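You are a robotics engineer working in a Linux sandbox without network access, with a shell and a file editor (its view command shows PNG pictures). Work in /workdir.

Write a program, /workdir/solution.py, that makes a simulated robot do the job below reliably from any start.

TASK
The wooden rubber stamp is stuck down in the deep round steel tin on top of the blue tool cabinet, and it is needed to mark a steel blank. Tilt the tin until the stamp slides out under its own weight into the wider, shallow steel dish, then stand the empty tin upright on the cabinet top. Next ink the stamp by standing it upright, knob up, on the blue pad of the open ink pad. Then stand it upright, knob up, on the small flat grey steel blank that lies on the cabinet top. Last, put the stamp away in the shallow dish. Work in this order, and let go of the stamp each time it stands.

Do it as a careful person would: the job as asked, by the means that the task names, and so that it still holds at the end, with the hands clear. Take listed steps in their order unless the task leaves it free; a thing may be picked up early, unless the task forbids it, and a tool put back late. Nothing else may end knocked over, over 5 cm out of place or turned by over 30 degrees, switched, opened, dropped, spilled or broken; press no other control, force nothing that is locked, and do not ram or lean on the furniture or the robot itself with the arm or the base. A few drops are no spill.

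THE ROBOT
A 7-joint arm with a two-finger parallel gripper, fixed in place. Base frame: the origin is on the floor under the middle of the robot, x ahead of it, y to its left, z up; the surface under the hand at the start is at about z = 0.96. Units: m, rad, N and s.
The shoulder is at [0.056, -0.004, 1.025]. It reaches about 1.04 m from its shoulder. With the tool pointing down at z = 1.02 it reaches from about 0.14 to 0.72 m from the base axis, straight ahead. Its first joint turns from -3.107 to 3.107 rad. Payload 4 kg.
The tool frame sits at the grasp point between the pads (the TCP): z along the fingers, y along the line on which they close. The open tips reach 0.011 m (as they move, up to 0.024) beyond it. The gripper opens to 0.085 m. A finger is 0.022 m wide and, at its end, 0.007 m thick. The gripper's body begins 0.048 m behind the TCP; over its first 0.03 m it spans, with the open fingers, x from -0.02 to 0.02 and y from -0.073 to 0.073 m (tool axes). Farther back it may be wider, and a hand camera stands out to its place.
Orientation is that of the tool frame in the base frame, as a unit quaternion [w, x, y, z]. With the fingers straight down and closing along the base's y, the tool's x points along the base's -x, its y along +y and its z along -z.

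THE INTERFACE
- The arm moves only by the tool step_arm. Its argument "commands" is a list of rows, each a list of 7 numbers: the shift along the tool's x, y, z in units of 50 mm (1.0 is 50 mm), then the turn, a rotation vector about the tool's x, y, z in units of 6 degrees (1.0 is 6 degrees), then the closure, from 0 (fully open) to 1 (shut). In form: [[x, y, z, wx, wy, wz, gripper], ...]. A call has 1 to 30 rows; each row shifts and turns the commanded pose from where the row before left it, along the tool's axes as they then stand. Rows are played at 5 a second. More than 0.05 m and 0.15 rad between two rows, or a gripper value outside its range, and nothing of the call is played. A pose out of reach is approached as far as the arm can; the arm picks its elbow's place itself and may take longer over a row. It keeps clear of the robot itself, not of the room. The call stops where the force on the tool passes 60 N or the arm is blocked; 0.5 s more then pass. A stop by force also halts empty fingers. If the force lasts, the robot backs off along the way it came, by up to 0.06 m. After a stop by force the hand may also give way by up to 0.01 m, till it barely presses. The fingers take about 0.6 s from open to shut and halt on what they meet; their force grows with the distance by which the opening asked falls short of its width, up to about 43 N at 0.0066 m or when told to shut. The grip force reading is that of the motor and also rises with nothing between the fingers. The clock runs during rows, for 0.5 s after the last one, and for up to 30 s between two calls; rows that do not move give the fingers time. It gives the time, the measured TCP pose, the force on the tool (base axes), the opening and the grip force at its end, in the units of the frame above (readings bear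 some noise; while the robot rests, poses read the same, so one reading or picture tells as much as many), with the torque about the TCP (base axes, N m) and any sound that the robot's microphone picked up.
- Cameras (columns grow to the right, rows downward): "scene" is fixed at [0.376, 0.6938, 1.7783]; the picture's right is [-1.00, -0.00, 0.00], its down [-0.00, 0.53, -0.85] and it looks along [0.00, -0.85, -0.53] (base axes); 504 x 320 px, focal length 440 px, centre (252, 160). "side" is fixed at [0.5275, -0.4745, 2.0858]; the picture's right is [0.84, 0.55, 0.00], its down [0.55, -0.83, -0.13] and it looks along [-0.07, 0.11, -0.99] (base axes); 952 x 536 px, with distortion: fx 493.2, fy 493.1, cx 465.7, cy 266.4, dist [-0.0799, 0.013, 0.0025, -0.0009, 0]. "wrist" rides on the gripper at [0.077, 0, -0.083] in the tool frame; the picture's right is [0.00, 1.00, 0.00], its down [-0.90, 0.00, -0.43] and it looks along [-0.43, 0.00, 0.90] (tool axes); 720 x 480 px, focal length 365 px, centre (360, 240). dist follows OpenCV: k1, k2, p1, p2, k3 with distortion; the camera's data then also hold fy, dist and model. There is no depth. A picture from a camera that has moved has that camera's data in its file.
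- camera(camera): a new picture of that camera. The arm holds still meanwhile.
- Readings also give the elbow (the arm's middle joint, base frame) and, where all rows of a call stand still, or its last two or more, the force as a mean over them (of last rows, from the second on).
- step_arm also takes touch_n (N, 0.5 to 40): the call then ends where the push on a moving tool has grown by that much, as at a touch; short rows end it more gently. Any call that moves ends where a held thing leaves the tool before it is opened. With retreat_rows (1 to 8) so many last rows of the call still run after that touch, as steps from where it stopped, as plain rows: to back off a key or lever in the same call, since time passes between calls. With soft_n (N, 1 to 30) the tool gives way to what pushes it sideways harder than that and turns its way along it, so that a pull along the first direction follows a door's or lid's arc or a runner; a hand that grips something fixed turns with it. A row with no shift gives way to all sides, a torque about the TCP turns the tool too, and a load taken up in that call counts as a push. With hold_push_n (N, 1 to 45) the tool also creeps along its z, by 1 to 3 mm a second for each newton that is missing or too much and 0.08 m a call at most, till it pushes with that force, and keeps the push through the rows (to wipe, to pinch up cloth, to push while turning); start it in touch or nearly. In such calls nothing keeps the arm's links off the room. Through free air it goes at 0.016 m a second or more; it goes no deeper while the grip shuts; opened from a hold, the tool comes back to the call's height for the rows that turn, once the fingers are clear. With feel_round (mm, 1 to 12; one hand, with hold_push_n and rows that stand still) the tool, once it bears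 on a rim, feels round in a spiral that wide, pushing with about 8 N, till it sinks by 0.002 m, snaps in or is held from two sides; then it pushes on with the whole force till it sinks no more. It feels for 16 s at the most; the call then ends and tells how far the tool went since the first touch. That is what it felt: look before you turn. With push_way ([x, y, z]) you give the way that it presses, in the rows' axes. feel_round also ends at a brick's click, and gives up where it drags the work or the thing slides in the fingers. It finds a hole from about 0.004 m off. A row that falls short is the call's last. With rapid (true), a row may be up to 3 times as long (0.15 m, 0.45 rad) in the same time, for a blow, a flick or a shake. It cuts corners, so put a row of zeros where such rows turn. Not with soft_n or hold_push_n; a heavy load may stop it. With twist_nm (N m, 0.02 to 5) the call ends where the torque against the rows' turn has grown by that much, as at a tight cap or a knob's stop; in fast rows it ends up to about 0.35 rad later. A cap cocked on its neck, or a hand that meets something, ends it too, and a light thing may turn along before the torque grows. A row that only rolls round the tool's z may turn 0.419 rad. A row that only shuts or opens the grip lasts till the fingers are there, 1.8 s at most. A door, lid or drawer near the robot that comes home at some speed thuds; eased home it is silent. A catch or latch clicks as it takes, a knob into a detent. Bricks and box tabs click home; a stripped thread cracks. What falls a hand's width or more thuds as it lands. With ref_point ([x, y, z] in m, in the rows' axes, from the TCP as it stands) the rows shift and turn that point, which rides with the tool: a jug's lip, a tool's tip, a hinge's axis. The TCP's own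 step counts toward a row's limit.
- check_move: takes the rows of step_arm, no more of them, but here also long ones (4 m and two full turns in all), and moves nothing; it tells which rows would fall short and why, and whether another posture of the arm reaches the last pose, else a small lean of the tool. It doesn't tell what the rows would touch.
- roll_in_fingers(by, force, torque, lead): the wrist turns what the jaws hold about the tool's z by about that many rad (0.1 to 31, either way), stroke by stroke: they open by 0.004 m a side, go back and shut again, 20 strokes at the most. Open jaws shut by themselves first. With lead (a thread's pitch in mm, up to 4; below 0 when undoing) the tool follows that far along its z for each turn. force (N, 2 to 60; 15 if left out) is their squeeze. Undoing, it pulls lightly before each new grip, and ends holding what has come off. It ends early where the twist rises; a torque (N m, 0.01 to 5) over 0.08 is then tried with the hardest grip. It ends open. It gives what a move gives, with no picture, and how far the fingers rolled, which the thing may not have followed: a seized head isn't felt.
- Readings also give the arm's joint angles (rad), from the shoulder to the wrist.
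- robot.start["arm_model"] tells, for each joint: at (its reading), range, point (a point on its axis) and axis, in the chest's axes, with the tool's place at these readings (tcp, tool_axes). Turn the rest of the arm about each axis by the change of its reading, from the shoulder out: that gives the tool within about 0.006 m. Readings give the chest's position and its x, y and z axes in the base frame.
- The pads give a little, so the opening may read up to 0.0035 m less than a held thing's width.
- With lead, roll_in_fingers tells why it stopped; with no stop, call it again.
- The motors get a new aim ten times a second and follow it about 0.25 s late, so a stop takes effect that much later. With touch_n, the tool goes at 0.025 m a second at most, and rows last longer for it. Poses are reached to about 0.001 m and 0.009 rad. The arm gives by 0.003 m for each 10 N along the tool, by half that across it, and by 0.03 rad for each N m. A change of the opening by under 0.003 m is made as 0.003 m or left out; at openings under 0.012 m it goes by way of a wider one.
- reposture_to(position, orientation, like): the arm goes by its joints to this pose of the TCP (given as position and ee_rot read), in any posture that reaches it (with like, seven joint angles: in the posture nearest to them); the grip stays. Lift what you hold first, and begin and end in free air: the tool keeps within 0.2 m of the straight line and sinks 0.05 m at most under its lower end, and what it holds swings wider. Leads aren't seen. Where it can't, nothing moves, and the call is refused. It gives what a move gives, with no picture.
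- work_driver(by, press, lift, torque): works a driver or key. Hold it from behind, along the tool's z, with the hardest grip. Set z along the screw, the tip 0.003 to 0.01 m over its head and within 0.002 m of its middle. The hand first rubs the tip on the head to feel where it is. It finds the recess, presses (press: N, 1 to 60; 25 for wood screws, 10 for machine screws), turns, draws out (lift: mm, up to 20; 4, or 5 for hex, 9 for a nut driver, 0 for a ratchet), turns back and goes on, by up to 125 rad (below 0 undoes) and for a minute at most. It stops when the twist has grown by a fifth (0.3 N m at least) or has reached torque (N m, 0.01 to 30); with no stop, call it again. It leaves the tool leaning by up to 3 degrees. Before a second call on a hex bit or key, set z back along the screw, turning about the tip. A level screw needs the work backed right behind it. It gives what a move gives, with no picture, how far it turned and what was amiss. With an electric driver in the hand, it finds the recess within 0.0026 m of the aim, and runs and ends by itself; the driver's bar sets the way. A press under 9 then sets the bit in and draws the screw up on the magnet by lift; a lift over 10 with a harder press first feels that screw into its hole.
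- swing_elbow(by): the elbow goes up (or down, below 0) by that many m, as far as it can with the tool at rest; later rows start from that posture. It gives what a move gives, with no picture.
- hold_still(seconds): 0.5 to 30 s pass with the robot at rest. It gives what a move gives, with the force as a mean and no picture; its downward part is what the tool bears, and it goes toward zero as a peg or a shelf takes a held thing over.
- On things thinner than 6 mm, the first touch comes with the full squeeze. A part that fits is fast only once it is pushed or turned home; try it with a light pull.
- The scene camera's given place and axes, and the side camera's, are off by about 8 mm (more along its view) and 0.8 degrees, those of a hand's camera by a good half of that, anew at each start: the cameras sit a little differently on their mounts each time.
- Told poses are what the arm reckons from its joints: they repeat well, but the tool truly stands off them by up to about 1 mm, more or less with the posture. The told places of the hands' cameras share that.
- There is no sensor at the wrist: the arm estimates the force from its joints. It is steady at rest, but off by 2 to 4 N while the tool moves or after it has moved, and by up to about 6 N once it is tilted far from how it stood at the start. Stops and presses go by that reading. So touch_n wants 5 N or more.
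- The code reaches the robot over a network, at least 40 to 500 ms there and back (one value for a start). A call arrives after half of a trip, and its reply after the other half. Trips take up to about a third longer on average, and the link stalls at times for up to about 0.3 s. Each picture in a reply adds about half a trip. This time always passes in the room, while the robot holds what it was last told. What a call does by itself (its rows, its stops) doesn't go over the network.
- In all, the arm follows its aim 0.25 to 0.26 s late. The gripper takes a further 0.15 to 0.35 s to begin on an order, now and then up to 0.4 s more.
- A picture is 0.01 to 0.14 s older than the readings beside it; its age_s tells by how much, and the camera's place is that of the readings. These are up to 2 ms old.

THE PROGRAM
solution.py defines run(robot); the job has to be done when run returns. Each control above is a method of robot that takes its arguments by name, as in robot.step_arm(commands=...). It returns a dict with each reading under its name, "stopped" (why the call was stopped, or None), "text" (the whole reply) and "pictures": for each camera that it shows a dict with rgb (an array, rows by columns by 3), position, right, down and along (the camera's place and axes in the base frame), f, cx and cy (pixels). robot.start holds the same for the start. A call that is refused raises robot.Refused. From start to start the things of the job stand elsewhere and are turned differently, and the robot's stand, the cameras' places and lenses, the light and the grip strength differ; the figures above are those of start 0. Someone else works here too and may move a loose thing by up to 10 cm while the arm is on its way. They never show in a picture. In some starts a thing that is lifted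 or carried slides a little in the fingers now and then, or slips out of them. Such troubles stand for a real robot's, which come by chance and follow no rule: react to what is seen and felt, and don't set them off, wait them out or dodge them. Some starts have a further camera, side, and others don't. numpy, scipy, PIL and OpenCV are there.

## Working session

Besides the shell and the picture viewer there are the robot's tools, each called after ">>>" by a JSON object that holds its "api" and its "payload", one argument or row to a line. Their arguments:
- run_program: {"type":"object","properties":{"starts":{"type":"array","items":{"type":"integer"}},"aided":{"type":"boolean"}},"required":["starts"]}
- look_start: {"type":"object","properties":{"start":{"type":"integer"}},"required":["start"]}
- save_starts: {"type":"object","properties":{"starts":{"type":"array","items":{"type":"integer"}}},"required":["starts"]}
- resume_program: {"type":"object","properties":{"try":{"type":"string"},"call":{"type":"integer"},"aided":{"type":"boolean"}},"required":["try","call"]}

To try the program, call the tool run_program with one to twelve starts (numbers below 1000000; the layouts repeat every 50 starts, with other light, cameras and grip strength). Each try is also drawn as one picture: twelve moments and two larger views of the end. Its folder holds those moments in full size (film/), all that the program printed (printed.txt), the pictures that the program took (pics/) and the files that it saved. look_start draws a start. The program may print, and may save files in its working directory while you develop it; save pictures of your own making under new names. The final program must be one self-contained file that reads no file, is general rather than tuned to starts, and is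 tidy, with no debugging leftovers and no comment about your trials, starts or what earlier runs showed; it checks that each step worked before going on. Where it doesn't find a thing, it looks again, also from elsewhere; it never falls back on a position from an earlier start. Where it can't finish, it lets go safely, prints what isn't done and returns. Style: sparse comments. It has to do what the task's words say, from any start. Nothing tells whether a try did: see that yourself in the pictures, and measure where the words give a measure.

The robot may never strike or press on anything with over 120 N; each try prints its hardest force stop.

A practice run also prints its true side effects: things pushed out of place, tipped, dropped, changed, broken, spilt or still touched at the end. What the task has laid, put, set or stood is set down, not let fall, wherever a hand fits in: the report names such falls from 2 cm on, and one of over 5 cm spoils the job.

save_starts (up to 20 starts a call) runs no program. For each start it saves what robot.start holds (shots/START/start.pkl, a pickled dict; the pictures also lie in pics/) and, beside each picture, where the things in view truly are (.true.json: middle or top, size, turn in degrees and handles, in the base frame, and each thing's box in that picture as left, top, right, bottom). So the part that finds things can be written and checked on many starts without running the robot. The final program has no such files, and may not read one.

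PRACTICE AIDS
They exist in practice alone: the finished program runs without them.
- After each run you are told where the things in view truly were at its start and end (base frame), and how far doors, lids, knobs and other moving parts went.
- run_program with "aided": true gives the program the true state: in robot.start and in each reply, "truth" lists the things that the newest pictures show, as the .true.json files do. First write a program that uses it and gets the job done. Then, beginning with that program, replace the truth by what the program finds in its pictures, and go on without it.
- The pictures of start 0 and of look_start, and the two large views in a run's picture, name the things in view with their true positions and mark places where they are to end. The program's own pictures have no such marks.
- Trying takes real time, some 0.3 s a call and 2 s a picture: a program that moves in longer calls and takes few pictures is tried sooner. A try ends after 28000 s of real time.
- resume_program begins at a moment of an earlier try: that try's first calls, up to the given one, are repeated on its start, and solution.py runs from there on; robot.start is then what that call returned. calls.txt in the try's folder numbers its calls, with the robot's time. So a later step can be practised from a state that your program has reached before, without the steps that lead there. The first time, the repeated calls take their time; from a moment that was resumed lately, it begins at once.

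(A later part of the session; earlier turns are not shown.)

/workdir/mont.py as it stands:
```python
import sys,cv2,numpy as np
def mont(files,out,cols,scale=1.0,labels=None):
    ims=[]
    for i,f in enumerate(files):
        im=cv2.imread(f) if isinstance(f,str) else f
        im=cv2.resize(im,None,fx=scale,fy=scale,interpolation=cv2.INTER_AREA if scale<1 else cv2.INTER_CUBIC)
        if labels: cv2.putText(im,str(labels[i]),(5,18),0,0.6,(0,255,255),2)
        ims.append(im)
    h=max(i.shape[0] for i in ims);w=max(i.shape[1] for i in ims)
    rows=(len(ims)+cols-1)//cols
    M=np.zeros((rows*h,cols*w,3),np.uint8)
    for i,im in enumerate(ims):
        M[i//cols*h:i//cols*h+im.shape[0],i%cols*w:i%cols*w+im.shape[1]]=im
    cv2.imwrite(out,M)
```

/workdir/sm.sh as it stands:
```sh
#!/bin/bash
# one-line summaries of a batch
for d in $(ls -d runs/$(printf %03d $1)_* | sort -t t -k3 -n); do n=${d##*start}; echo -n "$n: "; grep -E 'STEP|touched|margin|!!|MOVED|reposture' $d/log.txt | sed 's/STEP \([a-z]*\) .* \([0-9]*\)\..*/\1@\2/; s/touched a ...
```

>>> {"api": "run_program", "payload": {
  "starts": [11,14,21,22,23,26,37,41,42,45,48,49],
  "aided": true
}}

```text
start 11: the program ran to its end; ended at 310 s after 125 calls; force stops 0; side effects: none; picture: runs/014_start11/film.png
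truly, at the start (base frame, m): scrap tin middle [0.55, -0.185, 0.997], turned -90.0 degrees; steel parts dish middle [0.586, -0.36, 0.981], turned 6.0 degrees; tool cabinet top top [0.476, -0.32, 0.96], turned -90.0 degrees; rubber stamp middle [0.55, -0.185, 1.003], turned -90.0 degrees; ink pad middle [0.367, -0.502, 0.968], turned 137.0 degrees; short steel blank middle [0.294, -0.098, 0.964], turned 99.0 degrees; top tool cabinet drawer middle [0.377, -0.32, 0.872], slid to 0.0 (shut 0.0, open 0.375)
truly, at the end (base frame, m): scrap tin middle [0.542, -0.158, 0.997], turned -66.0 degrees; steel parts dish middle [0.586, -0.36, 0.981], turned 6.0 degrees; tool cabinet top top [0.476, -0.32, 0.96], turned -90.0 degrees; rubber stamp middle [0.588, -0.36, 1.013], turned -75.0 degrees; ink pad middle [0.367, -0.502, 0.968], turned 137.0 degrees; short steel blank middle [0.294, -0.098, 0.964], turned 99.0 degrees; masking tape middle [0.61, -0.535, 0.972], turned -90.0 degrees; top tool cabinet drawer middle [0.377, -0.32, 0.872], slid to 0.0 (shut 0.0, open 0.375); second tool cabinet drawer middle [0.377, -0.32, 0.779], slid to 0.0 (shut 0.0, open 0.375)
truly, parts that move: top tool cabinet drawer slides from 0 (shut) to 375 (open) mm: 0 at the start, 0 to 0 on the way, 0 at the end; second tool cabinet drawer slides from 0 (shut) to 375 (open) mm: 0 at the start, 0 to 0 on the way, 0 at the end; third tool cabinet drawer slides from 0 (shut) to 375 (open) mm: 0 at the start, 0 to 0 on the way, 0 at the end; fourth tool cabinet drawer slides from 0 (shut) to 375 (open) mm: 0 at the start, 0 to 0 on the way, 0 at the end
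the stamp has slipped out of the fingers
Done.

start 14: the program ran to its end; ended at 347 s after 142 calls; force stops 0; side effects: none; picture: runs/014_start14/film.png
truly, at the start (base frame, m): scrap tin middle [0.578, -0.31, 0.997], turned -90.0 degrees; steel parts dish middle [0.58, -0.49, 0.981], turned -67.0 degrees; tool cabinet top top [0.476, -0.42, 0.96], turned -90.0 degrees; rubber stamp middle [0.578, -0.31, 1.003], turned -90.0 degrees; ink pad middle [0.372, -0.445, 0.968], turned -15.0 degrees; short steel blank middle [0.32, -0.185, 0.964], turned -70.0 degrees
truly, at the end (base frame, m): scrap tin middle [0.587, -0.281, 0.997], turned -51.0 degrees; steel parts dish middle [0.58, -0.49, 0.981], turned -67.0 degrees; tool cabinet top top [0.476, -0.42, 0.96], turned -90.0 degrees; rubber stamp middle [0.58, -0.49, 1.013], turned 120.0 degrees; ink pad middle [0.372, -0.445, 0.968], turned -15.0 degrees; short steel blank middle [0.32, -0.185, 0.964], turned -70.0 degrees; masking tape middle [0.638, -0.66, 0.972], turned -90.0 degrees; top tool cabinet drawer middle [0.377, -0.42, 0.872], slid to 0.0 (shut 0.0, open 0.375); second tool cabinet drawer middle [0.377, -0.42, 0.779], slid to 0.0 (shut 0.0, open 0.375)
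truly, parts that move: top tool cabinet drawer slides from 0 (shut) to 375 (open) mm: 0 at the start, 0 to 0 on the way, 0 at the end; second tool cabinet drawer slides from 0 (shut) to 375 (open) mm: 0 at the start, 0 to 0 on the way, 0 at the end; third tool cabinet drawer slides from 0 (shut) to 375 (open) mm: 0 at the start, 0 to 0 on the way, 0 at the end
the stamp has slipped out of the fingers
Done.

start 21: the program ran to its end; ended at 340 s after 129 calls; force stops 0; side effects: none; picture: runs/014_start21/film.png
truly, at the start (base frame, m): scrap tin middle [0.539, 0.309, 0.997], turned -45.0 degrees; steel parts dish middle [0.668, 0.183, 0.981], turned 44.0 degrees; tool cabinet top top [0.598, 0.146, 0.96], turned -45.0 degrees; rubber stamp middle [0.539, 0.309, 1.003], turned -45.0 degrees; ink pad middle [0.69, -0.042, 0.968], turned 109.0 degrees; short steel blank middle [0.366, 0.26, 0.964], turned -86.0 degrees; top tool cabinet drawer middle [0.528, 0.076, 0.872], slid to 0.0 (shut 0.0, open 0.375)
truly, at the end (base frame, m): scrap tin middle [0.517, 0.35, 0.997], turned -33.0 degrees; steel parts dish middle [0.668, 0.183, 0.981], turned 44.0 degrees; tool cabinet top top [0.598, 0.146, 0.96], turned -45.0 degrees; rubber stamp middle [0.666, 0.179, 1.013], turned -121.0 degrees; ink pad middle [0.69, -0.042, 0.968], turned 109.0 degrees; short steel blank middle [0.366, 0.26, 0.964], turned -86.0 degrees; masking tape middle [0.829, 0.104, 0.972], turned -45.0 degrees; top tool cabinet drawer middle [0.528, 0.076, 0.872], slid to 0.0 (shut 0.0, open 0.375); second tool cabinet drawer middle [0.528, 0.076, 0.779], slid to 0.0 (shut 0.0, open 0.375)
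truly, parts that move: top tool cabinet drawer slides from 0 (shut) to 375 (open) mm: 0 at the start, 0 to 0 on the way, 0 at the end; second tool cabinet drawer slides from 0 (shut) to 375 (open) mm: 0 at the start, 0 to 0 on the way, 0 at the end
Done.

start 22: the program ran to its end; ended at 247 s after 104 calls; force stops 0; side effects: none; picture: runs/014_start22/film.png
truly, at the start (base frame, m): scrap tin middle [0.55, -0.153, 0.997], turned -90.0 degrees; steel parts dish middle [0.54, -0.303, 0.981], turned -90.0 degrees; tool cabinet top top [0.476, -0.42, 0.96], turned -90.0 degrees; rubber stamp middle [0.55, -0.153, 1.003], turned -90.0 degrees; ink pad middle [0.365, -0.453, 0.968], turned -19.0 degrees; short steel blank middle [0.354, -0.213, 0.964], turned 45.0 degrees
truly, at the end (base frame, m): scrap tin middle [0.4, -0.297, 0.997], turned -16.0 degrees; steel parts dish middle [0.54, -0.303, 0.981], turned -90.0 degrees; tool cabinet top top [0.476, -0.42, 0.96], turned -90.0 degrees; rubber stamp middle [0.54, -0.302, 1.013], turned 61.0 degrees; ink pad middle [0.365, -0.453, 0.968], turned -19.0 degrees; short steel blank middle [0.354, -0.213, 0.964], turned 45.0 degrees; masking tape middle [0.61, -0.503, 0.972], turned -90.0 degrees; top tool cabinet drawer middle [0.377, -0.42, 0.872], slid to 0.0 (shut 0.0, open 0.375); second tool cabinet drawer middle [0.377, -0.42, 0.779], slid to 0.0 (shut 0.0, open 0.375)
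truly, parts that move: top tool cabinet drawer slides from 0 (shut) to 375 (open) mm: 0 at the start, 0 to 0 on the way, 0 at the end; second tool cabinet drawer slides from 0 (shut) to 375 (open) mm: 0 at the start, 0 to 0 on the way, 0 at the end; third tool cabinet drawer slides from 0 (shut) to 375 (open) mm: 0 at the start, 0 to 0 on the way, 0 at the end
Done.

start 23: the program ran to its end; ended at 271 s after 108 calls; force stops 0; side effects: none; picture: runs/014_start23/film.png
truly, at the start (base frame, m): scrap tin middle [0.6, -0.187, 0.997], turned -90.0 degrees; steel parts dish middle [0.65, -0.361, 0.981], turned 149.0 degrees; tool cabinet top top [0.526, -0.37, 0.96], turned -90.0 degrees; rubber stamp middle [0.6, -0.187, 1.003], turned -90.0 degrees; ink pad middle [0.411, -0.319, 0.968], turned -52.0 degrees; short steel blank middle [0.375, -0.15, 0.964], turned -22.0 degrees
truly, at the end (base frame, m): scrap tin middle [0.601, -0.154, 0.997], turned -64.0 degrees; steel parts dish middle [0.65, -0.361, 0.981], turned 149.0 degrees; tool cabinet top top [0.526, -0.37, 0.96], turned -90.0 degrees; rubber stamp middle [0.648, -0.361, 1.013], turned -45.0 degrees; ink pad middle [0.411, -0.319, 0.968], turned -52.0 degrees; short steel blank middle [0.375, -0.15, 0.964], turned -22.0 degrees; masking tape middle [0.66, -0.537, 0.972], turned -90.0 degrees; top tool cabinet drawer middle [0.427, -0.37, 0.872], slid to 0.0 (shut 0.0, open 0.375); second tool cabinet drawer middle [0.427, -0.37, 0.779], slid to 0.0 (shut 0.0, open 0.375)
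truly, parts that move: top tool cabinet drawer slides from 0 (shut) to 375 (open) mm: 0 at the start, 0 to 0 on the way, 0 at the end; second tool cabinet drawer slides from 0 (shut) to 375 (open) mm: 0 at the start, 0 to 0 on the way, 0 at the end; third tool cabinet drawer slides from 0 (shut) to 375 (open) mm: 0 at the start, 0 to 0 on the way, 0 at the end; fourth tool cabinet drawer slides from 0 (shut) to 375 (open) mm: 0 at the start, 0 to 0 on the way, 0 at the end
Done.

start 26: the program ran to its end; ended at 159 s after 64 calls; force stops 0; side effects: none; picture: runs/014_start26/film.png
truly, at the start (base frame, m): scrap tin middle [0.55, -0.219, 0.997], turned -90.0 degrees; steel parts dish middle [0.624, -0.402, 0.981], turned -107.0 degrees; tool cabinet top top [0.476, -0.37, 0.96], turned -90.0 degrees; rubber stamp middle [0.55, -0.219, 1.003], turned -90.0 degrees; ink pad middle [0.359, -0.549, 0.968], turned -100.0 degrees; short steel blank middle [0.372, -0.269, 0.964], turned 163.0 degrees; top tool cabinet drawer middle [0.377, -0.37, 0.872], slid to 0.0 (shut 0.0, open 0.375)
truly, at the end (base frame, m): scrap tin middle [0.549, -0.215, 0.997], turned -93.0 degrees; steel parts dish middle [0.624, -0.402, 0.981], turned -107.0 degrees; tool cabinet top top [0.476, -0.37, 0.96], turned -90.0 degrees; rubber stamp middle [0.566, -0.202, 1.003], turned -62.0 degrees; ink pad middle [0.359, -0.549, 0.968], turned -100.0 degrees; short steel blank middle [0.372, -0.269, 0.964], turned 163.0 degrees; top tool cabinet drawer middle [0.377, -0.37, 0.872], slid to 0.0 (shut 0.0, open 0.375); masking tape middle [0.61, -0.569, 0.972], turned -90.0 degrees; second tool cabinet drawer middle [0.377, -0.37, 0.779], slid to 0.0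 (shut 0.0, open 0.375)
truly, parts that move: top tool cabinet drawer slides from 0 (shut) to 375 (open) mm: 0 at the start, 0 to 0 on the way, 0 at the end; second tool cabinet drawer slides from 0 (shut) to 375 (open) mm: 0 at the start, 0 to 0 on the way, 0 at the end; third tool cabinet drawer slides from 0 (shut) to 375 (open) mm: 0 at the start, 0 to 0 on the way, 0 at the end
the tin has shifted in the fingers
there is no way to pour
there is no way to pour
there is no way to pour
there is no way to pour
there is no way to pour
there is no way to pour
Not done: pour the stamp into the dish; stand the tin on the cabinet; ink the stamp; stand the stamp on the blank; put the stamp in the dish

start 37: the program ran to its end; ended at 314 s after 130 calls; force stops 0; side effects: none; picture: runs/014_start37/film.png
truly, at the start (base frame, m): scrap tin middle [0.6, -0.234, 0.997], turned -90.0 degrees; steel parts dish middle [0.539, -0.389, 0.981], turned 177.0 degrees; tool cabinet top top [0.526, -0.42, 0.96], turned -90.0 degrees; rubber stamp middle [0.6, -0.234, 1.003], turned -90.0 degrees; ink pad middle [0.45, -0.665, 0.968], turned -48.0 degrees; short steel blank middle [0.473, -0.191, 0.964], turned -84.0 degrees
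truly, at the end (base frame, m): scrap tin middle [0.63, -0.194, 0.997], turned -63.0 degrees; steel parts dish middle [0.539, -0.389, 0.981], turned 177.0 degrees; tool cabinet top top [0.526, -0.42, 0.96], turned -90.0 degrees; rubber stamp middle [0.538, -0.388, 1.013], turned -91.0 degrees; ink pad middle [0.45, -0.665, 0.968], turned -48.0 degrees; short steel blank middle [0.473, -0.191, 0.964], turned -84.0 degrees; top tool cabinet drawer middle [0.427, -0.42, 0.872], slid to 0.0 (shut 0.0, open 0.375); masking tape middle [0.66, -0.584, 0.972], turned -90.0 degrees; second tool cabinet drawer middle [0.427, -0.42, 0.779], slid to 0.0 (shut 0.0, open 0.375)
truly, parts that move: top tool cabinet drawer slides from 0 (shut) to 375 (open) mm: 0 at the start, 0 to 0 on the way, 0 at the end; second tool cabinet drawer slides from 0 (shut) to 375 (open) mm: 0 at the start, 0 to 0 on the way, 0 at the end; third tool cabinet drawer slides from 0 (shut) to 375 (open) mm: 0 at the start, 0 to 0 on the way, 0 at the end; fourth tool cabinet drawer slides from 0 (shut) to 375 (open) mm: 0 at the start, 0 to 0 on the way, 0 at the end
the arm keeps its posture: it found no way there; nothing moved
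Done.

start 41: the program ran to its end; ended at 263 s after 105 calls; force stops 0; side effects: none; picture: runs/014_start41/film.png
truly, at the start (base frame, m): scrap tin middle [0.6, 0.228, 0.997], turned -90.0 degrees; steel parts dish middle [0.477, 0.065, 0.981], turned 1.0 degrees; tool cabinet top top [0.526, 0.08, 0.96], turned -90.0 degrees; rubber stamp middle [0.6, 0.228, 1.003], turned -90.0 degrees; ink pad middle [0.47, -0.145, 0.968], turned -131.0 degrees; short steel blank middle [0.356, 0.197, 0.964], turned -176.0 degrees; top tool cabinet drawer middle [0.427, 0.08, 0.872], slid to 0.0 (shut 0.0, open 0.375); masking tape middle [0.66, -0.122, 0.972], turned -90.0 degrees
truly, at the end (base frame, m): scrap tin middle [0.599, 0.234, 0.997], turned -91.0 degrees; steel parts dish middle [0.477, 0.065, 0.981], turned 1.0 degrees; tool cabinet top top [0.526, 0.08, 0.96], turned -90.0 degrees; rubber stamp middle [0.474, 0.065, 1.013], turned 164.0 degrees; ink pad middle [0.47, -0.145, 0.968], turned -131.0 degrees; short steel blank middle [0.356, 0.197, 0.964], turned -176.0 degrees; top tool cabinet drawer middle [0.427, 0.08, 0.872], slid to 0.0 (shut 0.0, open 0.375); masking tape middle [0.66, -0.122, 0.972], turned -90.0 degrees; second tool cabinet drawer middle [0.427, 0.08, 0.779], slid to 0.0 (shut 0.0, open 0.375); third tool cabinet drawer middle [0.427, 0.08, 0.685], slid to 0.0 (shut 0.0, open 0.375)
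truly, parts that move: top tool cabinet drawer slides from 0 (shut) to 375 (open) mm: 0 at the start, 0 to 0 on the way, 0 at the end; second tool cabinet drawer slides from 0 (shut) to 375 (open) mm: 0 at the start, 0 to 0 on the way, 0 at the end; third tool cabinet drawer slides from 0 (shut) to 375 (open) mm: 0 at the start, 0 to 0 on the way, 0 at the end; fourth tool cabinet drawer slides from 0 (shut) to 375 (open) mm: 0 at the start, 0 to 0 on the way, 0 at the end
Done.

start 42: the program ran to its end; ended at 362 s after 121 calls; force stops 0; side effects: none; picture: runs/014_start42/film.png
truly, at the start (base frame, m): scrap tin middle [0.6, -0.143, 0.997], turned -90.0 degrees; steel parts dish middle [0.655, -0.303, 0.981], turned -90.0 degrees; tool cabinet top top [0.526, -0.37, 0.96], turned -90.0 degrees; rubber stamp middle [0.6, -0.143, 1.003], turned -90.0 degrees; ink pad middle [0.438, -0.478, 0.968], turned 21.0 degrees; short steel blank middle [0.391, -0.191, 0.964], turned 106.0 degrees; top tool cabinet drawer middle [0.427, -0.37, 0.872], slid to 0.0 (shut 0.0, open 0.375)
truly, at the end (base frame, m): scrap tin middle [0.598, -0.131, 0.997], turned -70.0 degrees; steel parts dish middle [0.655, -0.303, 0.981], turned -90.0 degrees; tool cabinet top top [0.526, -0.37, 0.96], turned -90.0 degrees; rubber stamp middle [0.654, -0.303, 1.013], turned -61.0 degrees; ink pad middle [0.438, -0.478, 0.968], turned 21.0 degrees; short steel blank middle [0.391, -0.191, 0.964], turned 106.0 degrees; masking tape middle [0.66, -0.493, 0.972], turned -90.0 degrees; top tool cabinet drawer middle [0.427, -0.37, 0.872], slid to 0.0 (shut 0.0, open 0.375); second tool cabinet drawer middle [0.427, -0.37, 0.779], slid to 0.0 (shut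 0.0, open 0.375)
truly, parts that move: top tool cabinet drawer slides from 0 (shut) to 375 (open) mm: 0 at the start, 0 to 0 on the way, 0 at the end; second tool cabinet drawer slides from 0 (shut) to 375 (open) mm: 0 at the start, 0 to 0 on the way, 0 at the end; third tool cabinet drawer slides from 0 (shut) to 375 (open) mm: 0 at the start, 0 to 0 on the way, 0 at the end
  return _methods._mean(a, axis=axis, dtype=dtype,
  ret = um.true_divide(
Done.

start 45: the program ran to its end; ended at 267 s after 121 calls; force stops 0; side effects: none; picture: runs/014_start45/film.png
truly, at the start (base frame, m): scrap tin middle [0.6, -0.28, 0.997], turned -90.0 degrees; steel parts dish middle [0.547, -0.464, 0.981], turned 83.0 degrees; tool cabinet top top [0.526, -0.42, 0.96], turned -90.0 degrees; rubber stamp middle [0.6, -0.28, 1.003], turned -90.0 degrees; ink pad middle [0.503, -0.665, 0.968], turned 111.0 degrees; short steel blank middle [0.359, -0.337, 0.964], turned -58.0 degrees
truly, at the end (base frame, m): scrap tin middle [0.598, -0.261, 0.997], turned -96.0 degrees; steel parts dish middle [0.547, -0.464, 0.981], turned 83.0 degrees; tool cabinet top top [0.526, -0.42, 0.96], turned -90.0 degrees; rubber stamp middle [0.544, -0.462, 1.013], turned -61.0 degrees; ink pad middle [0.504, -0.665, 0.968], turned 111.0 degrees; short steel blank middle [0.359, -0.337, 0.964], turned -58.0 degrees; top tool cabinet drawer middle [0.427, -0.42, 0.872], slid to 0.0 (shut 0.0, open 0.375); masking tape middle [0.66, -0.63, 0.972], turned -90.0 degrees; second tool cabinet drawer middle [0.427, -0.42, 0.779], slid to 0.0 (shut 0.0, open 0.375); third tool cabinet drawer middle [0.427, -0.42, 0.685], slid to 0.0 (shut 0.0, open 0.375)
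truly, parts that move: top tool cabinet drawer slides from 0 (shut) to 375 (open) mm: 0 at the start, 0 to 0 on the way, 0 at the end; second tool cabinet drawer slides from 0 (shut) to 375 (open) mm: 0 at the start, 0 to 0 on the way, 0 at the end; third tool cabinet drawer slides from 0 (shut) to 375 (open) mm: 0 at the start, 0 to 0 on the way, 0 at the end; fourth tool cabinet drawer slides from 0 (shut) to 375 (open) mm: 0 at the start, 0 to 0 on the way, 0 at the end
the stamp has slipped out of the fingers
Done.

start 48: the program ran to its end; ended at 326 s after 129 calls; force stops 0; side effects: none; picture: runs/014_start48/film.png
truly, at the start (base frame, m): scrap tin middle [0.463, -0.457, 0.997], turned -135.0 degrees; steel parts dish middle [0.299, -0.504, 0.981], turned 133.0 degrees; tool cabinet top top [0.216, -0.598, 0.96], turned -135.0 degrees; rubber stamp middle [0.463, -0.457, 1.003], turned -135.0 degrees; ink pad middle [0.129, -0.586, 0.968], turned 76.0 degrees; short steel blank middle [0.33, -0.283, 0.964], turned -41.0 degrees
truly, at the end (base frame, m): scrap tin middle [0.485, -0.516, 0.997], turned -106.0 degrees; steel parts dish middle [0.299, -0.504, 0.981], turned 133.0 degrees; tool cabinet top top [0.216, -0.598, 0.96], turned -135.0 degrees; rubber stamp middle [0.301, -0.501, 1.013], turned -60.0 degrees; ink pad middle [0.129, -0.586, 0.968], turned 76.0 degrees; short steel blank middle [0.33, -0.283, 0.964], turned -41.0 degrees; top tool cabinet drawer middle [0.147, -0.528, 0.872], slid to 0.0 (shut 0.0, open 0.375); masking tape middle [0.258, -0.747, 0.972], turned -135.0 degrees
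truly, parts that move: top tool cabinet drawer slides from 0 (shut) to 375 (open) mm: 0 at the start, 0 to 0 on the way, 0 at the end; second tool cabinet drawer slides from 0 (shut) to 375 (open) mm: 0 at the start, 0 to 0 on the way, 0 at the end; extractor switch turns from 0 (shut) to 90 (open) degrees: 0 at the start, 0 to 0 on the way, 0 at the end
Done.

start 49: the program ran to its end; ended at 278 s after 113 calls; force stops 0; side effects: none; picture: runs/014_start49/film.png
truly, at the start (base frame, m): scrap tin middle [0.55, -0.205, 0.997], turned -90.0 degrees; steel parts dish middle [0.63, -0.363, 0.981], turned 168.0 degrees; tool cabinet top top [0.476, -0.37, 0.96], turned -90.0 degrees; rubber stamp middle [0.55, -0.205, 1.003], turned -90.0 degrees; ink pad middle [0.4, -0.492, 0.968], turned 174.0 degrees; short steel blank middle [0.367, -0.245, 0.964], turned -163.0 degrees; top tool cabinet drawer middle [0.377, -0.37, 0.872], slid to 0.0 (shut 0.0, open 0.375)
truly, at the end (base frame, m): scrap tin middle [0.548, -0.175, 0.997], turned -94.0 degrees; steel parts dish middle [0.63, -0.363, 0.981], turned 168.0 degrees; tool cabinet top top [0.476, -0.37, 0.96], turned -90.0 degrees; rubber stamp middle [0.629, -0.366, 1.013], turned -164.0 degrees; ink pad middle [0.4, -0.492, 0.968], turned 174.0 degrees; short steel blank middle [0.367, -0.245, 0.964], turned -163.0 degrees; masking tape middle [0.61, -0.555, 0.972], turned -90.0 degrees; top tool cabinet drawer middle [0.377, -0.37, 0.872], slid to 0.0 (shut 0.0, open 0.375); second tool cabinet drawer middle [0.377, -0.37, 0.779], slid to 0.0 (shut 0.0, open 0.375)
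truly, parts that move: top tool cabinet drawer slides from 0 (shut) to 375 (open) mm: 0 at the start, 0 to 0 on the way, 0 at the end; second tool cabinet drawer slides from 0 (shut) to 375 (open) mm: 0 at the start, 0 to 0 on the way, 0 at the end; third tool cabinet drawer slides from 0 (shut) to 375 (open) mm: 0 at the start, 0 to 0 on the way, 0 at the end
the tin has shifted in the fingers
Done.
```

```bash
cd /workdir && ./sm.sh 14; cat lg.sh; cat vw.py; grep -n -E "tin fit|!!|choose|STEP|picture" runs/014_start26/log.txt | cut -c1-260 | head -70
```

```text
11: find@0 RP pour@14 stand@68 t0 ink@91 t0 p(20,16,0) stand@146 !stamp SLIP t1 RP b(19,9,0) put@256 RP t-0 !Done. 
14: find@0 RP pour@17 stand@77 t4 ink@103 t0 p(-172,0,89) !stamp SLIP RP t1 p(18,13,0) stand@256 t0 b(19,9,0) put@300 t1 !Done. 
21: find@0 RP pour@49 stand@110 t0 ink@132 t-3 p(-185,-114,95) t-0 p(18,15,1) stand@247 t-1 b(18,10,0) put@294 t-3 !Done. 
22: find@0 RP pour@12 stand@72 t1 ink@100 t4 p(20,15,0) stand@160 t-1 b(20,10,0) put@205 t0 !Done. 
23: find@0 RP pour@15 stand@78 t3 ink@99 t2 RP p(20,17,0) stand@165 t1 b(19,10,1) put@209 t0 RP !Done. 
26: find@0 RP pour@10 RP !tin has shifted in fingers RP !there is no way to pour RP !there is no way to pour RP !there is no way to pour RP !there is no way to pour RP !there is no way to pour RP !there is no way to pour t4 !Not done: pour stamp into dish; stand tin on cabinet; ink stamp; stand stamp on blank; put stamp in dish 
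37: find@0 RP pour@14 stand@71 t2 ink@94 t1 !arm keeps its posture: it found no way there; nothing moved RP p(-121,-284,0) RP t2 p(19,15,0) stand@213 t-2 b(20,8,0) put@272 t1 !Done. 
41: find@0 RP pour@13 stand@85 t1 ink@108 t0 p(16,4,0) stand@177 t2 b(18,10,0) put@223 t2 !Done. 
42: find@0 RP pour@82 stand@155 t-2 RP ink@190 t4 RP p(20,14,0) stand@259 t-1 b(17,10,0) put@314 t2 !Done. 
45: find@0 RP pour@14 stand@73 t4 ink@94 t3 p(17,6,0) stand@147 !stamp SLIP t6 b(20,7,0) put@225 t2 !Done. 
48: find@0 RP pour@45 stand@104 t1 ink@126 t-0 p(-107,-120,89) t-0 p(19,14,0) stand@238 t0 b(19,9,0) put@285 t-0 !Done. 
49: find@0 RP pour@10 !tin has shifted in fingers stand@93 t3 ink@119 t0 p(20,16,0) stand@176 t2 RP b(19,9,0) put@237 t1 !Done. 
#!/bin/bash
# usage: lg.sh RUN_START [from] [to]
d=$(python3 -c "from vw import rd; print(rd('$1'))")
sed 's/ q \[[^]]*\]//; s/ dq [0-9.]*//; s/, None)/)/g; s/\[(.mean force.*//; s/; the commanded.*//' $d/log.txt | sed -n "/${2:-.}/,/${3:-XXXX}/p" | cut -c1-${W:-190}
import sys,glob,pickle,cv2,numpy as np
from mont import mont
def rd(k):
    k=str(k)
    if '_' in k:
        a,b=k.split('_'); return f'runs/{int(a):03d}_start{b}'
    return glob.glob(f'runs/{int(k):03d}_*')[0]
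if __name__=='__main__':
    d=rd(sys.argv[1]); fs=sorted(glob.glob(d+'/pics/*wrist.png'))
    fs=[f for f in fs if not f.split('/')[-1].startswith('000')]
    idx=[int(x) for x in sys.argv[2:]] or range(1,len(fs)+1)
    cols=5 if len(idx)>12 else 4 if len(idx)>6 else 3 if len(idx)>4 else 2
    mont([fs[i-1] for i in idx],'v/m1.png',cols,{5:.5,4:.62,3:.8,2:1}[cols],list(idx))
2:STEP find the things 0.0
3:  choose plan_posture 72 tried 1 comfort 1.834 cost 0.066
5:  choose plan_look 400 tried 1 comfort 0.275 cost 0.322
7:picture 1 ('p tin', [0.55, -0.219, 0.997], -90.0, 0, None) ('stamp', [0.55, -0.219, 1.003], -90.0, 0, [[0.55, -0.219, 1.025]])
8:  choose plan_look 398 tried 1 comfort 0.271 cost 0.337
10:picture 2 ('p tin', [0.55, -0.219, 0.997], -90.0, 0, None) ('stamp', [0.55, -0.219, 1.003], -90.0, 0, [[0.55, -0.219, 1.025]])
24:STEP pour the stamp into the dish 10.6
25:  choose plan_look 400 tried 1 comfort 0.493 cost 0.059
27:picture 3 ('p tin', [0.55, -0.219, 0.997], -90.0, 0, None) ('stamp', [0.55, -0.219, 1.003], -90.0, 0, [[0.55, -0.219, 1.025]])
32:  choose plan_pinch 6 tried 7 comfort 0.0 cost 0.389
33:  choose plan_posture 76 tried 1 comfort 1.061 cost 0.02
35:  choose plan_pinch 6 tried 4 comfort 0.159 cost 0.394
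38:picture 4 ('p tin', [0.55, -0.219, 0.997], -90.0, 0, None) ('stamp', [0.55, -0.219, 1.003], -90.0, 0, [[0.55, -0.219, 1.025]])
44:picture 5 ('p tin', [0.553, -0.219, 1.028], -93.0, 1, None) ('stamp', [0.551, -0.219, 1.033], -92.0, 1, [[0.551, -0.219, 1.055]])
45:  tin fit [2.491, 1.14, 0.634] [-0.975, -1.161, 2.114] 0.968 centre [0.554, -0.22, 1.029] 1.469
46:  choose plan_look 214 tried 1 comfort 0.266 cost 0.7
48:picture 6 ('p tin', [0.551, -0.216, 1.097], -91.0, 1, None) ('stamp', [0.548, -0.216, 1.102], -90.0, 1, [[0.548, -0.216, 1.124]])
52:  choose plan_pour 7 tried 3 comfort 0.185 cost 0.256
55:picture 7 ('p tin', [0.618, -0.474, 1.063], -9.0, 76, None) ('stamp', [0.62, -0.46, 1.034], -2.0, 88, [[0.621, -0.438, 1.035]])
56:  tin fit [-2.646, 0.385, 0.134] [0.271, 6.701, -1.02] 0.939 centre [0.618, -0.474, 1.065] 76.286
58:!! the tin has shifted in the fingers
59:picture 8 ('p tin', [0.619, -0.474, 1.062], -9.0, 76, None) ('stamp', [0.62, -0.46, 1.034], -2.0, 88, [[0.621, -0.438, 1.035]])
60:  tin fit [-0.23, 0.236, -0.104] [0.265, 0.571, 0.041] 0.946 centre [0.618, -0.474, 1.065] 75.72
61:  choose plan_look 250 tried 1 comfort 0.421 cost 0.665
63:picture 9 ('p tin', [0.522, -0.243, 1.113], -79.0, 2, None) ('stamp', [0.542, -0.228, 1.118], -54.0, 2, [[0.543, -0.228, 1.14]])
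67:  choose plan_pour 7 tried 8 comfort 0.0 cost 0.282
69:  choose plan_posture 26 tried 1 comfort 1.127 cost 0.023
71:  choose plan_pour 7 tried 8 comfort 0.0 cost 0.282
72:!! there is no way to pour
73:picture 10 ('p tin', [0.407, -0.323, 1.166], -95.0, 1, None) ('stamp', [0.429, -0.313, 1.172], -69.0, 1, [[0.428, -0.313, 1.194]])
74:  tin fit [-0.157, 0.676, 0.26] [0.133, 3.759, 0.766] 0.96 centre [0.406, -0.324, 1.17] 3.947
75:  choose plan_look 278 tried 5 comfort 0.147 cost 0.511
77:picture 11 ('p tin', [0.527, -0.265, 1.038], -82.0, 1, None) ('stamp', [0.544, -0.25, 1.044], -55.0, 1, [[0.545, -0.25, 1.066]])
81:  choose plan_pour 6 tried 7 comfort 0.0 cost 0.424
83:  choose plan_posture 26 tried 1 comfort 1.087 cost 0.016
85:  choose plan_pour 6 tried 7 comfort 0.0 cost 0.403
86:!! there is no way to pour
87:picture 12 ('p tin', [0.407, -0.323, 1.161], -100.0, 0, None) ('stamp', [0.427, -0.313, 1.166], -70.0, 0, [[0.427, -0.313, 1.188]])
88:  tin fit [-0.529, -0.292, 3.371] [-0.385, 2.639, -0.69] 0.971 centre [0.406, -0.325, 1.165] 2.956
89:  choose plan_look 274 tried 2 comfort 0.188 cost 0.45
91:picture 13 ('p tin', [0.533, -0.269, 1.04], -89.0, 2, None) ('stamp', [0.549, -0.254, 1.045], -58.0, 2, [[0.549, -0.254, 1.067]])
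95:  choose plan_pour 5 tried 6 comfort 0.0 cost 0.559
97:  choose plan_posture 26 tried 1 comfort 1.04 cost 0.018
99:  choose plan_pour 5 tried 6 comfort 0.0 cost 0.543
100:!! there is no way to pour
101:picture 14 ('p tin', [0.408, -0.324, 1.157], -105.0, 1, None) ('stamp', [0.428, -0.315, 1.162], -73.0, 1, [[0.428, -0.314, 1.184]])
102:  tin fit [-0.669, -0.138, 4.152] [-0.871, 2.746, -1.721] 0.967 centre [0.407, -0.326, 1.162] 3.276
103:  choose plan_look 254 tried 1 comfort 0.244 cost 0.384
105:picture 15 ('p tin', [0.536, -0.271, 1.037], -92.0, 5, None) ('stamp', [0.553, -0.258, 1.041], -61.0, 5, [[0.555, -0.257, 1.063]])
109:  choose plan_pour 5 tried 6 comfort 0.0 cost 0.686
111:  choose plan_posture 24 tried 1 comfort 0.983 cost 0.019
113:  choose plan_pour 5 tried 6 comfort 0.0 cost 0.676
114:!! there is no way to pour
115:picture 16 ('p tin', [0.406, -0.324, 1.148], -107.0, 6, None) ('stamp', [0.426, -0.316, 1.151], -75.0, 6, [[0.428, -0.315, 1.173]])
116:  tin fit [-1.548, -0.076, 6.246] [-1.927, -1.365, -3.709] 0.955 centre [0.405, -0.327, 1.153] 3.9
117:  choose plan_look 227 tried 1 comfort 0.314 cost 0.406
119:picture 17 ('p tin', [0.55, -0.263, 1.122], -95.0, 2, None) ('stamp', [0.568, -0.251, 1.127], -63.0, 3, [[0.568, -0.251, 1.149]])
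123:  choose plan_pour 4 tried 5 comfort 0.0 cost 0.844
125:  choose plan_posture 24 tried 1 comfort 0.856 cost 0.021
127:  choose plan_pour 4 tried 5 comfort 0.0 cost 0.857
128:!! there is no way to pour
129:picture 18 ('p tin', [0.41, -0.323, 1.151], -109.0, 3, None) ('stamp', [0.431, -0.315, 1.155], -77.0, 3, [[0.432, -0.316, 1.177]])
130:  tin fit [-0.238, -0.291, 1.207] [-0.27, -0.78, 0.133] 0.973 centre [0.409, -0.325, 1.155] 0.691
131:  choose plan_look 234 tried 1 comfort 0.309 cost 0.416
133:picture 19 ('p tin', [0.549, -0.26, 1.118], -94.0, 2, None) ('stamp', [0.566, -0.247, 1.123], -62.0, 2, [[0.567, -0.247, 1.145]])
137:  choose plan_pour 4 tried 5 comfort 0.0 cost 0.842
139:  choose plan_posture 24 tried 1 comfort 0.866 cost 0.022
141:  choose plan_pour 4 tried 5 comfort 0.0 cost 0.854
142:!! there is no way to pour
143:picture 20 ('p tin', [0.41, -0.324, 1.15], -109.0, 2, None) ('stamp', [0.431, -0.316, 1.155], -77.0, 2, [[0.431, -0.316, 1.177]])
```

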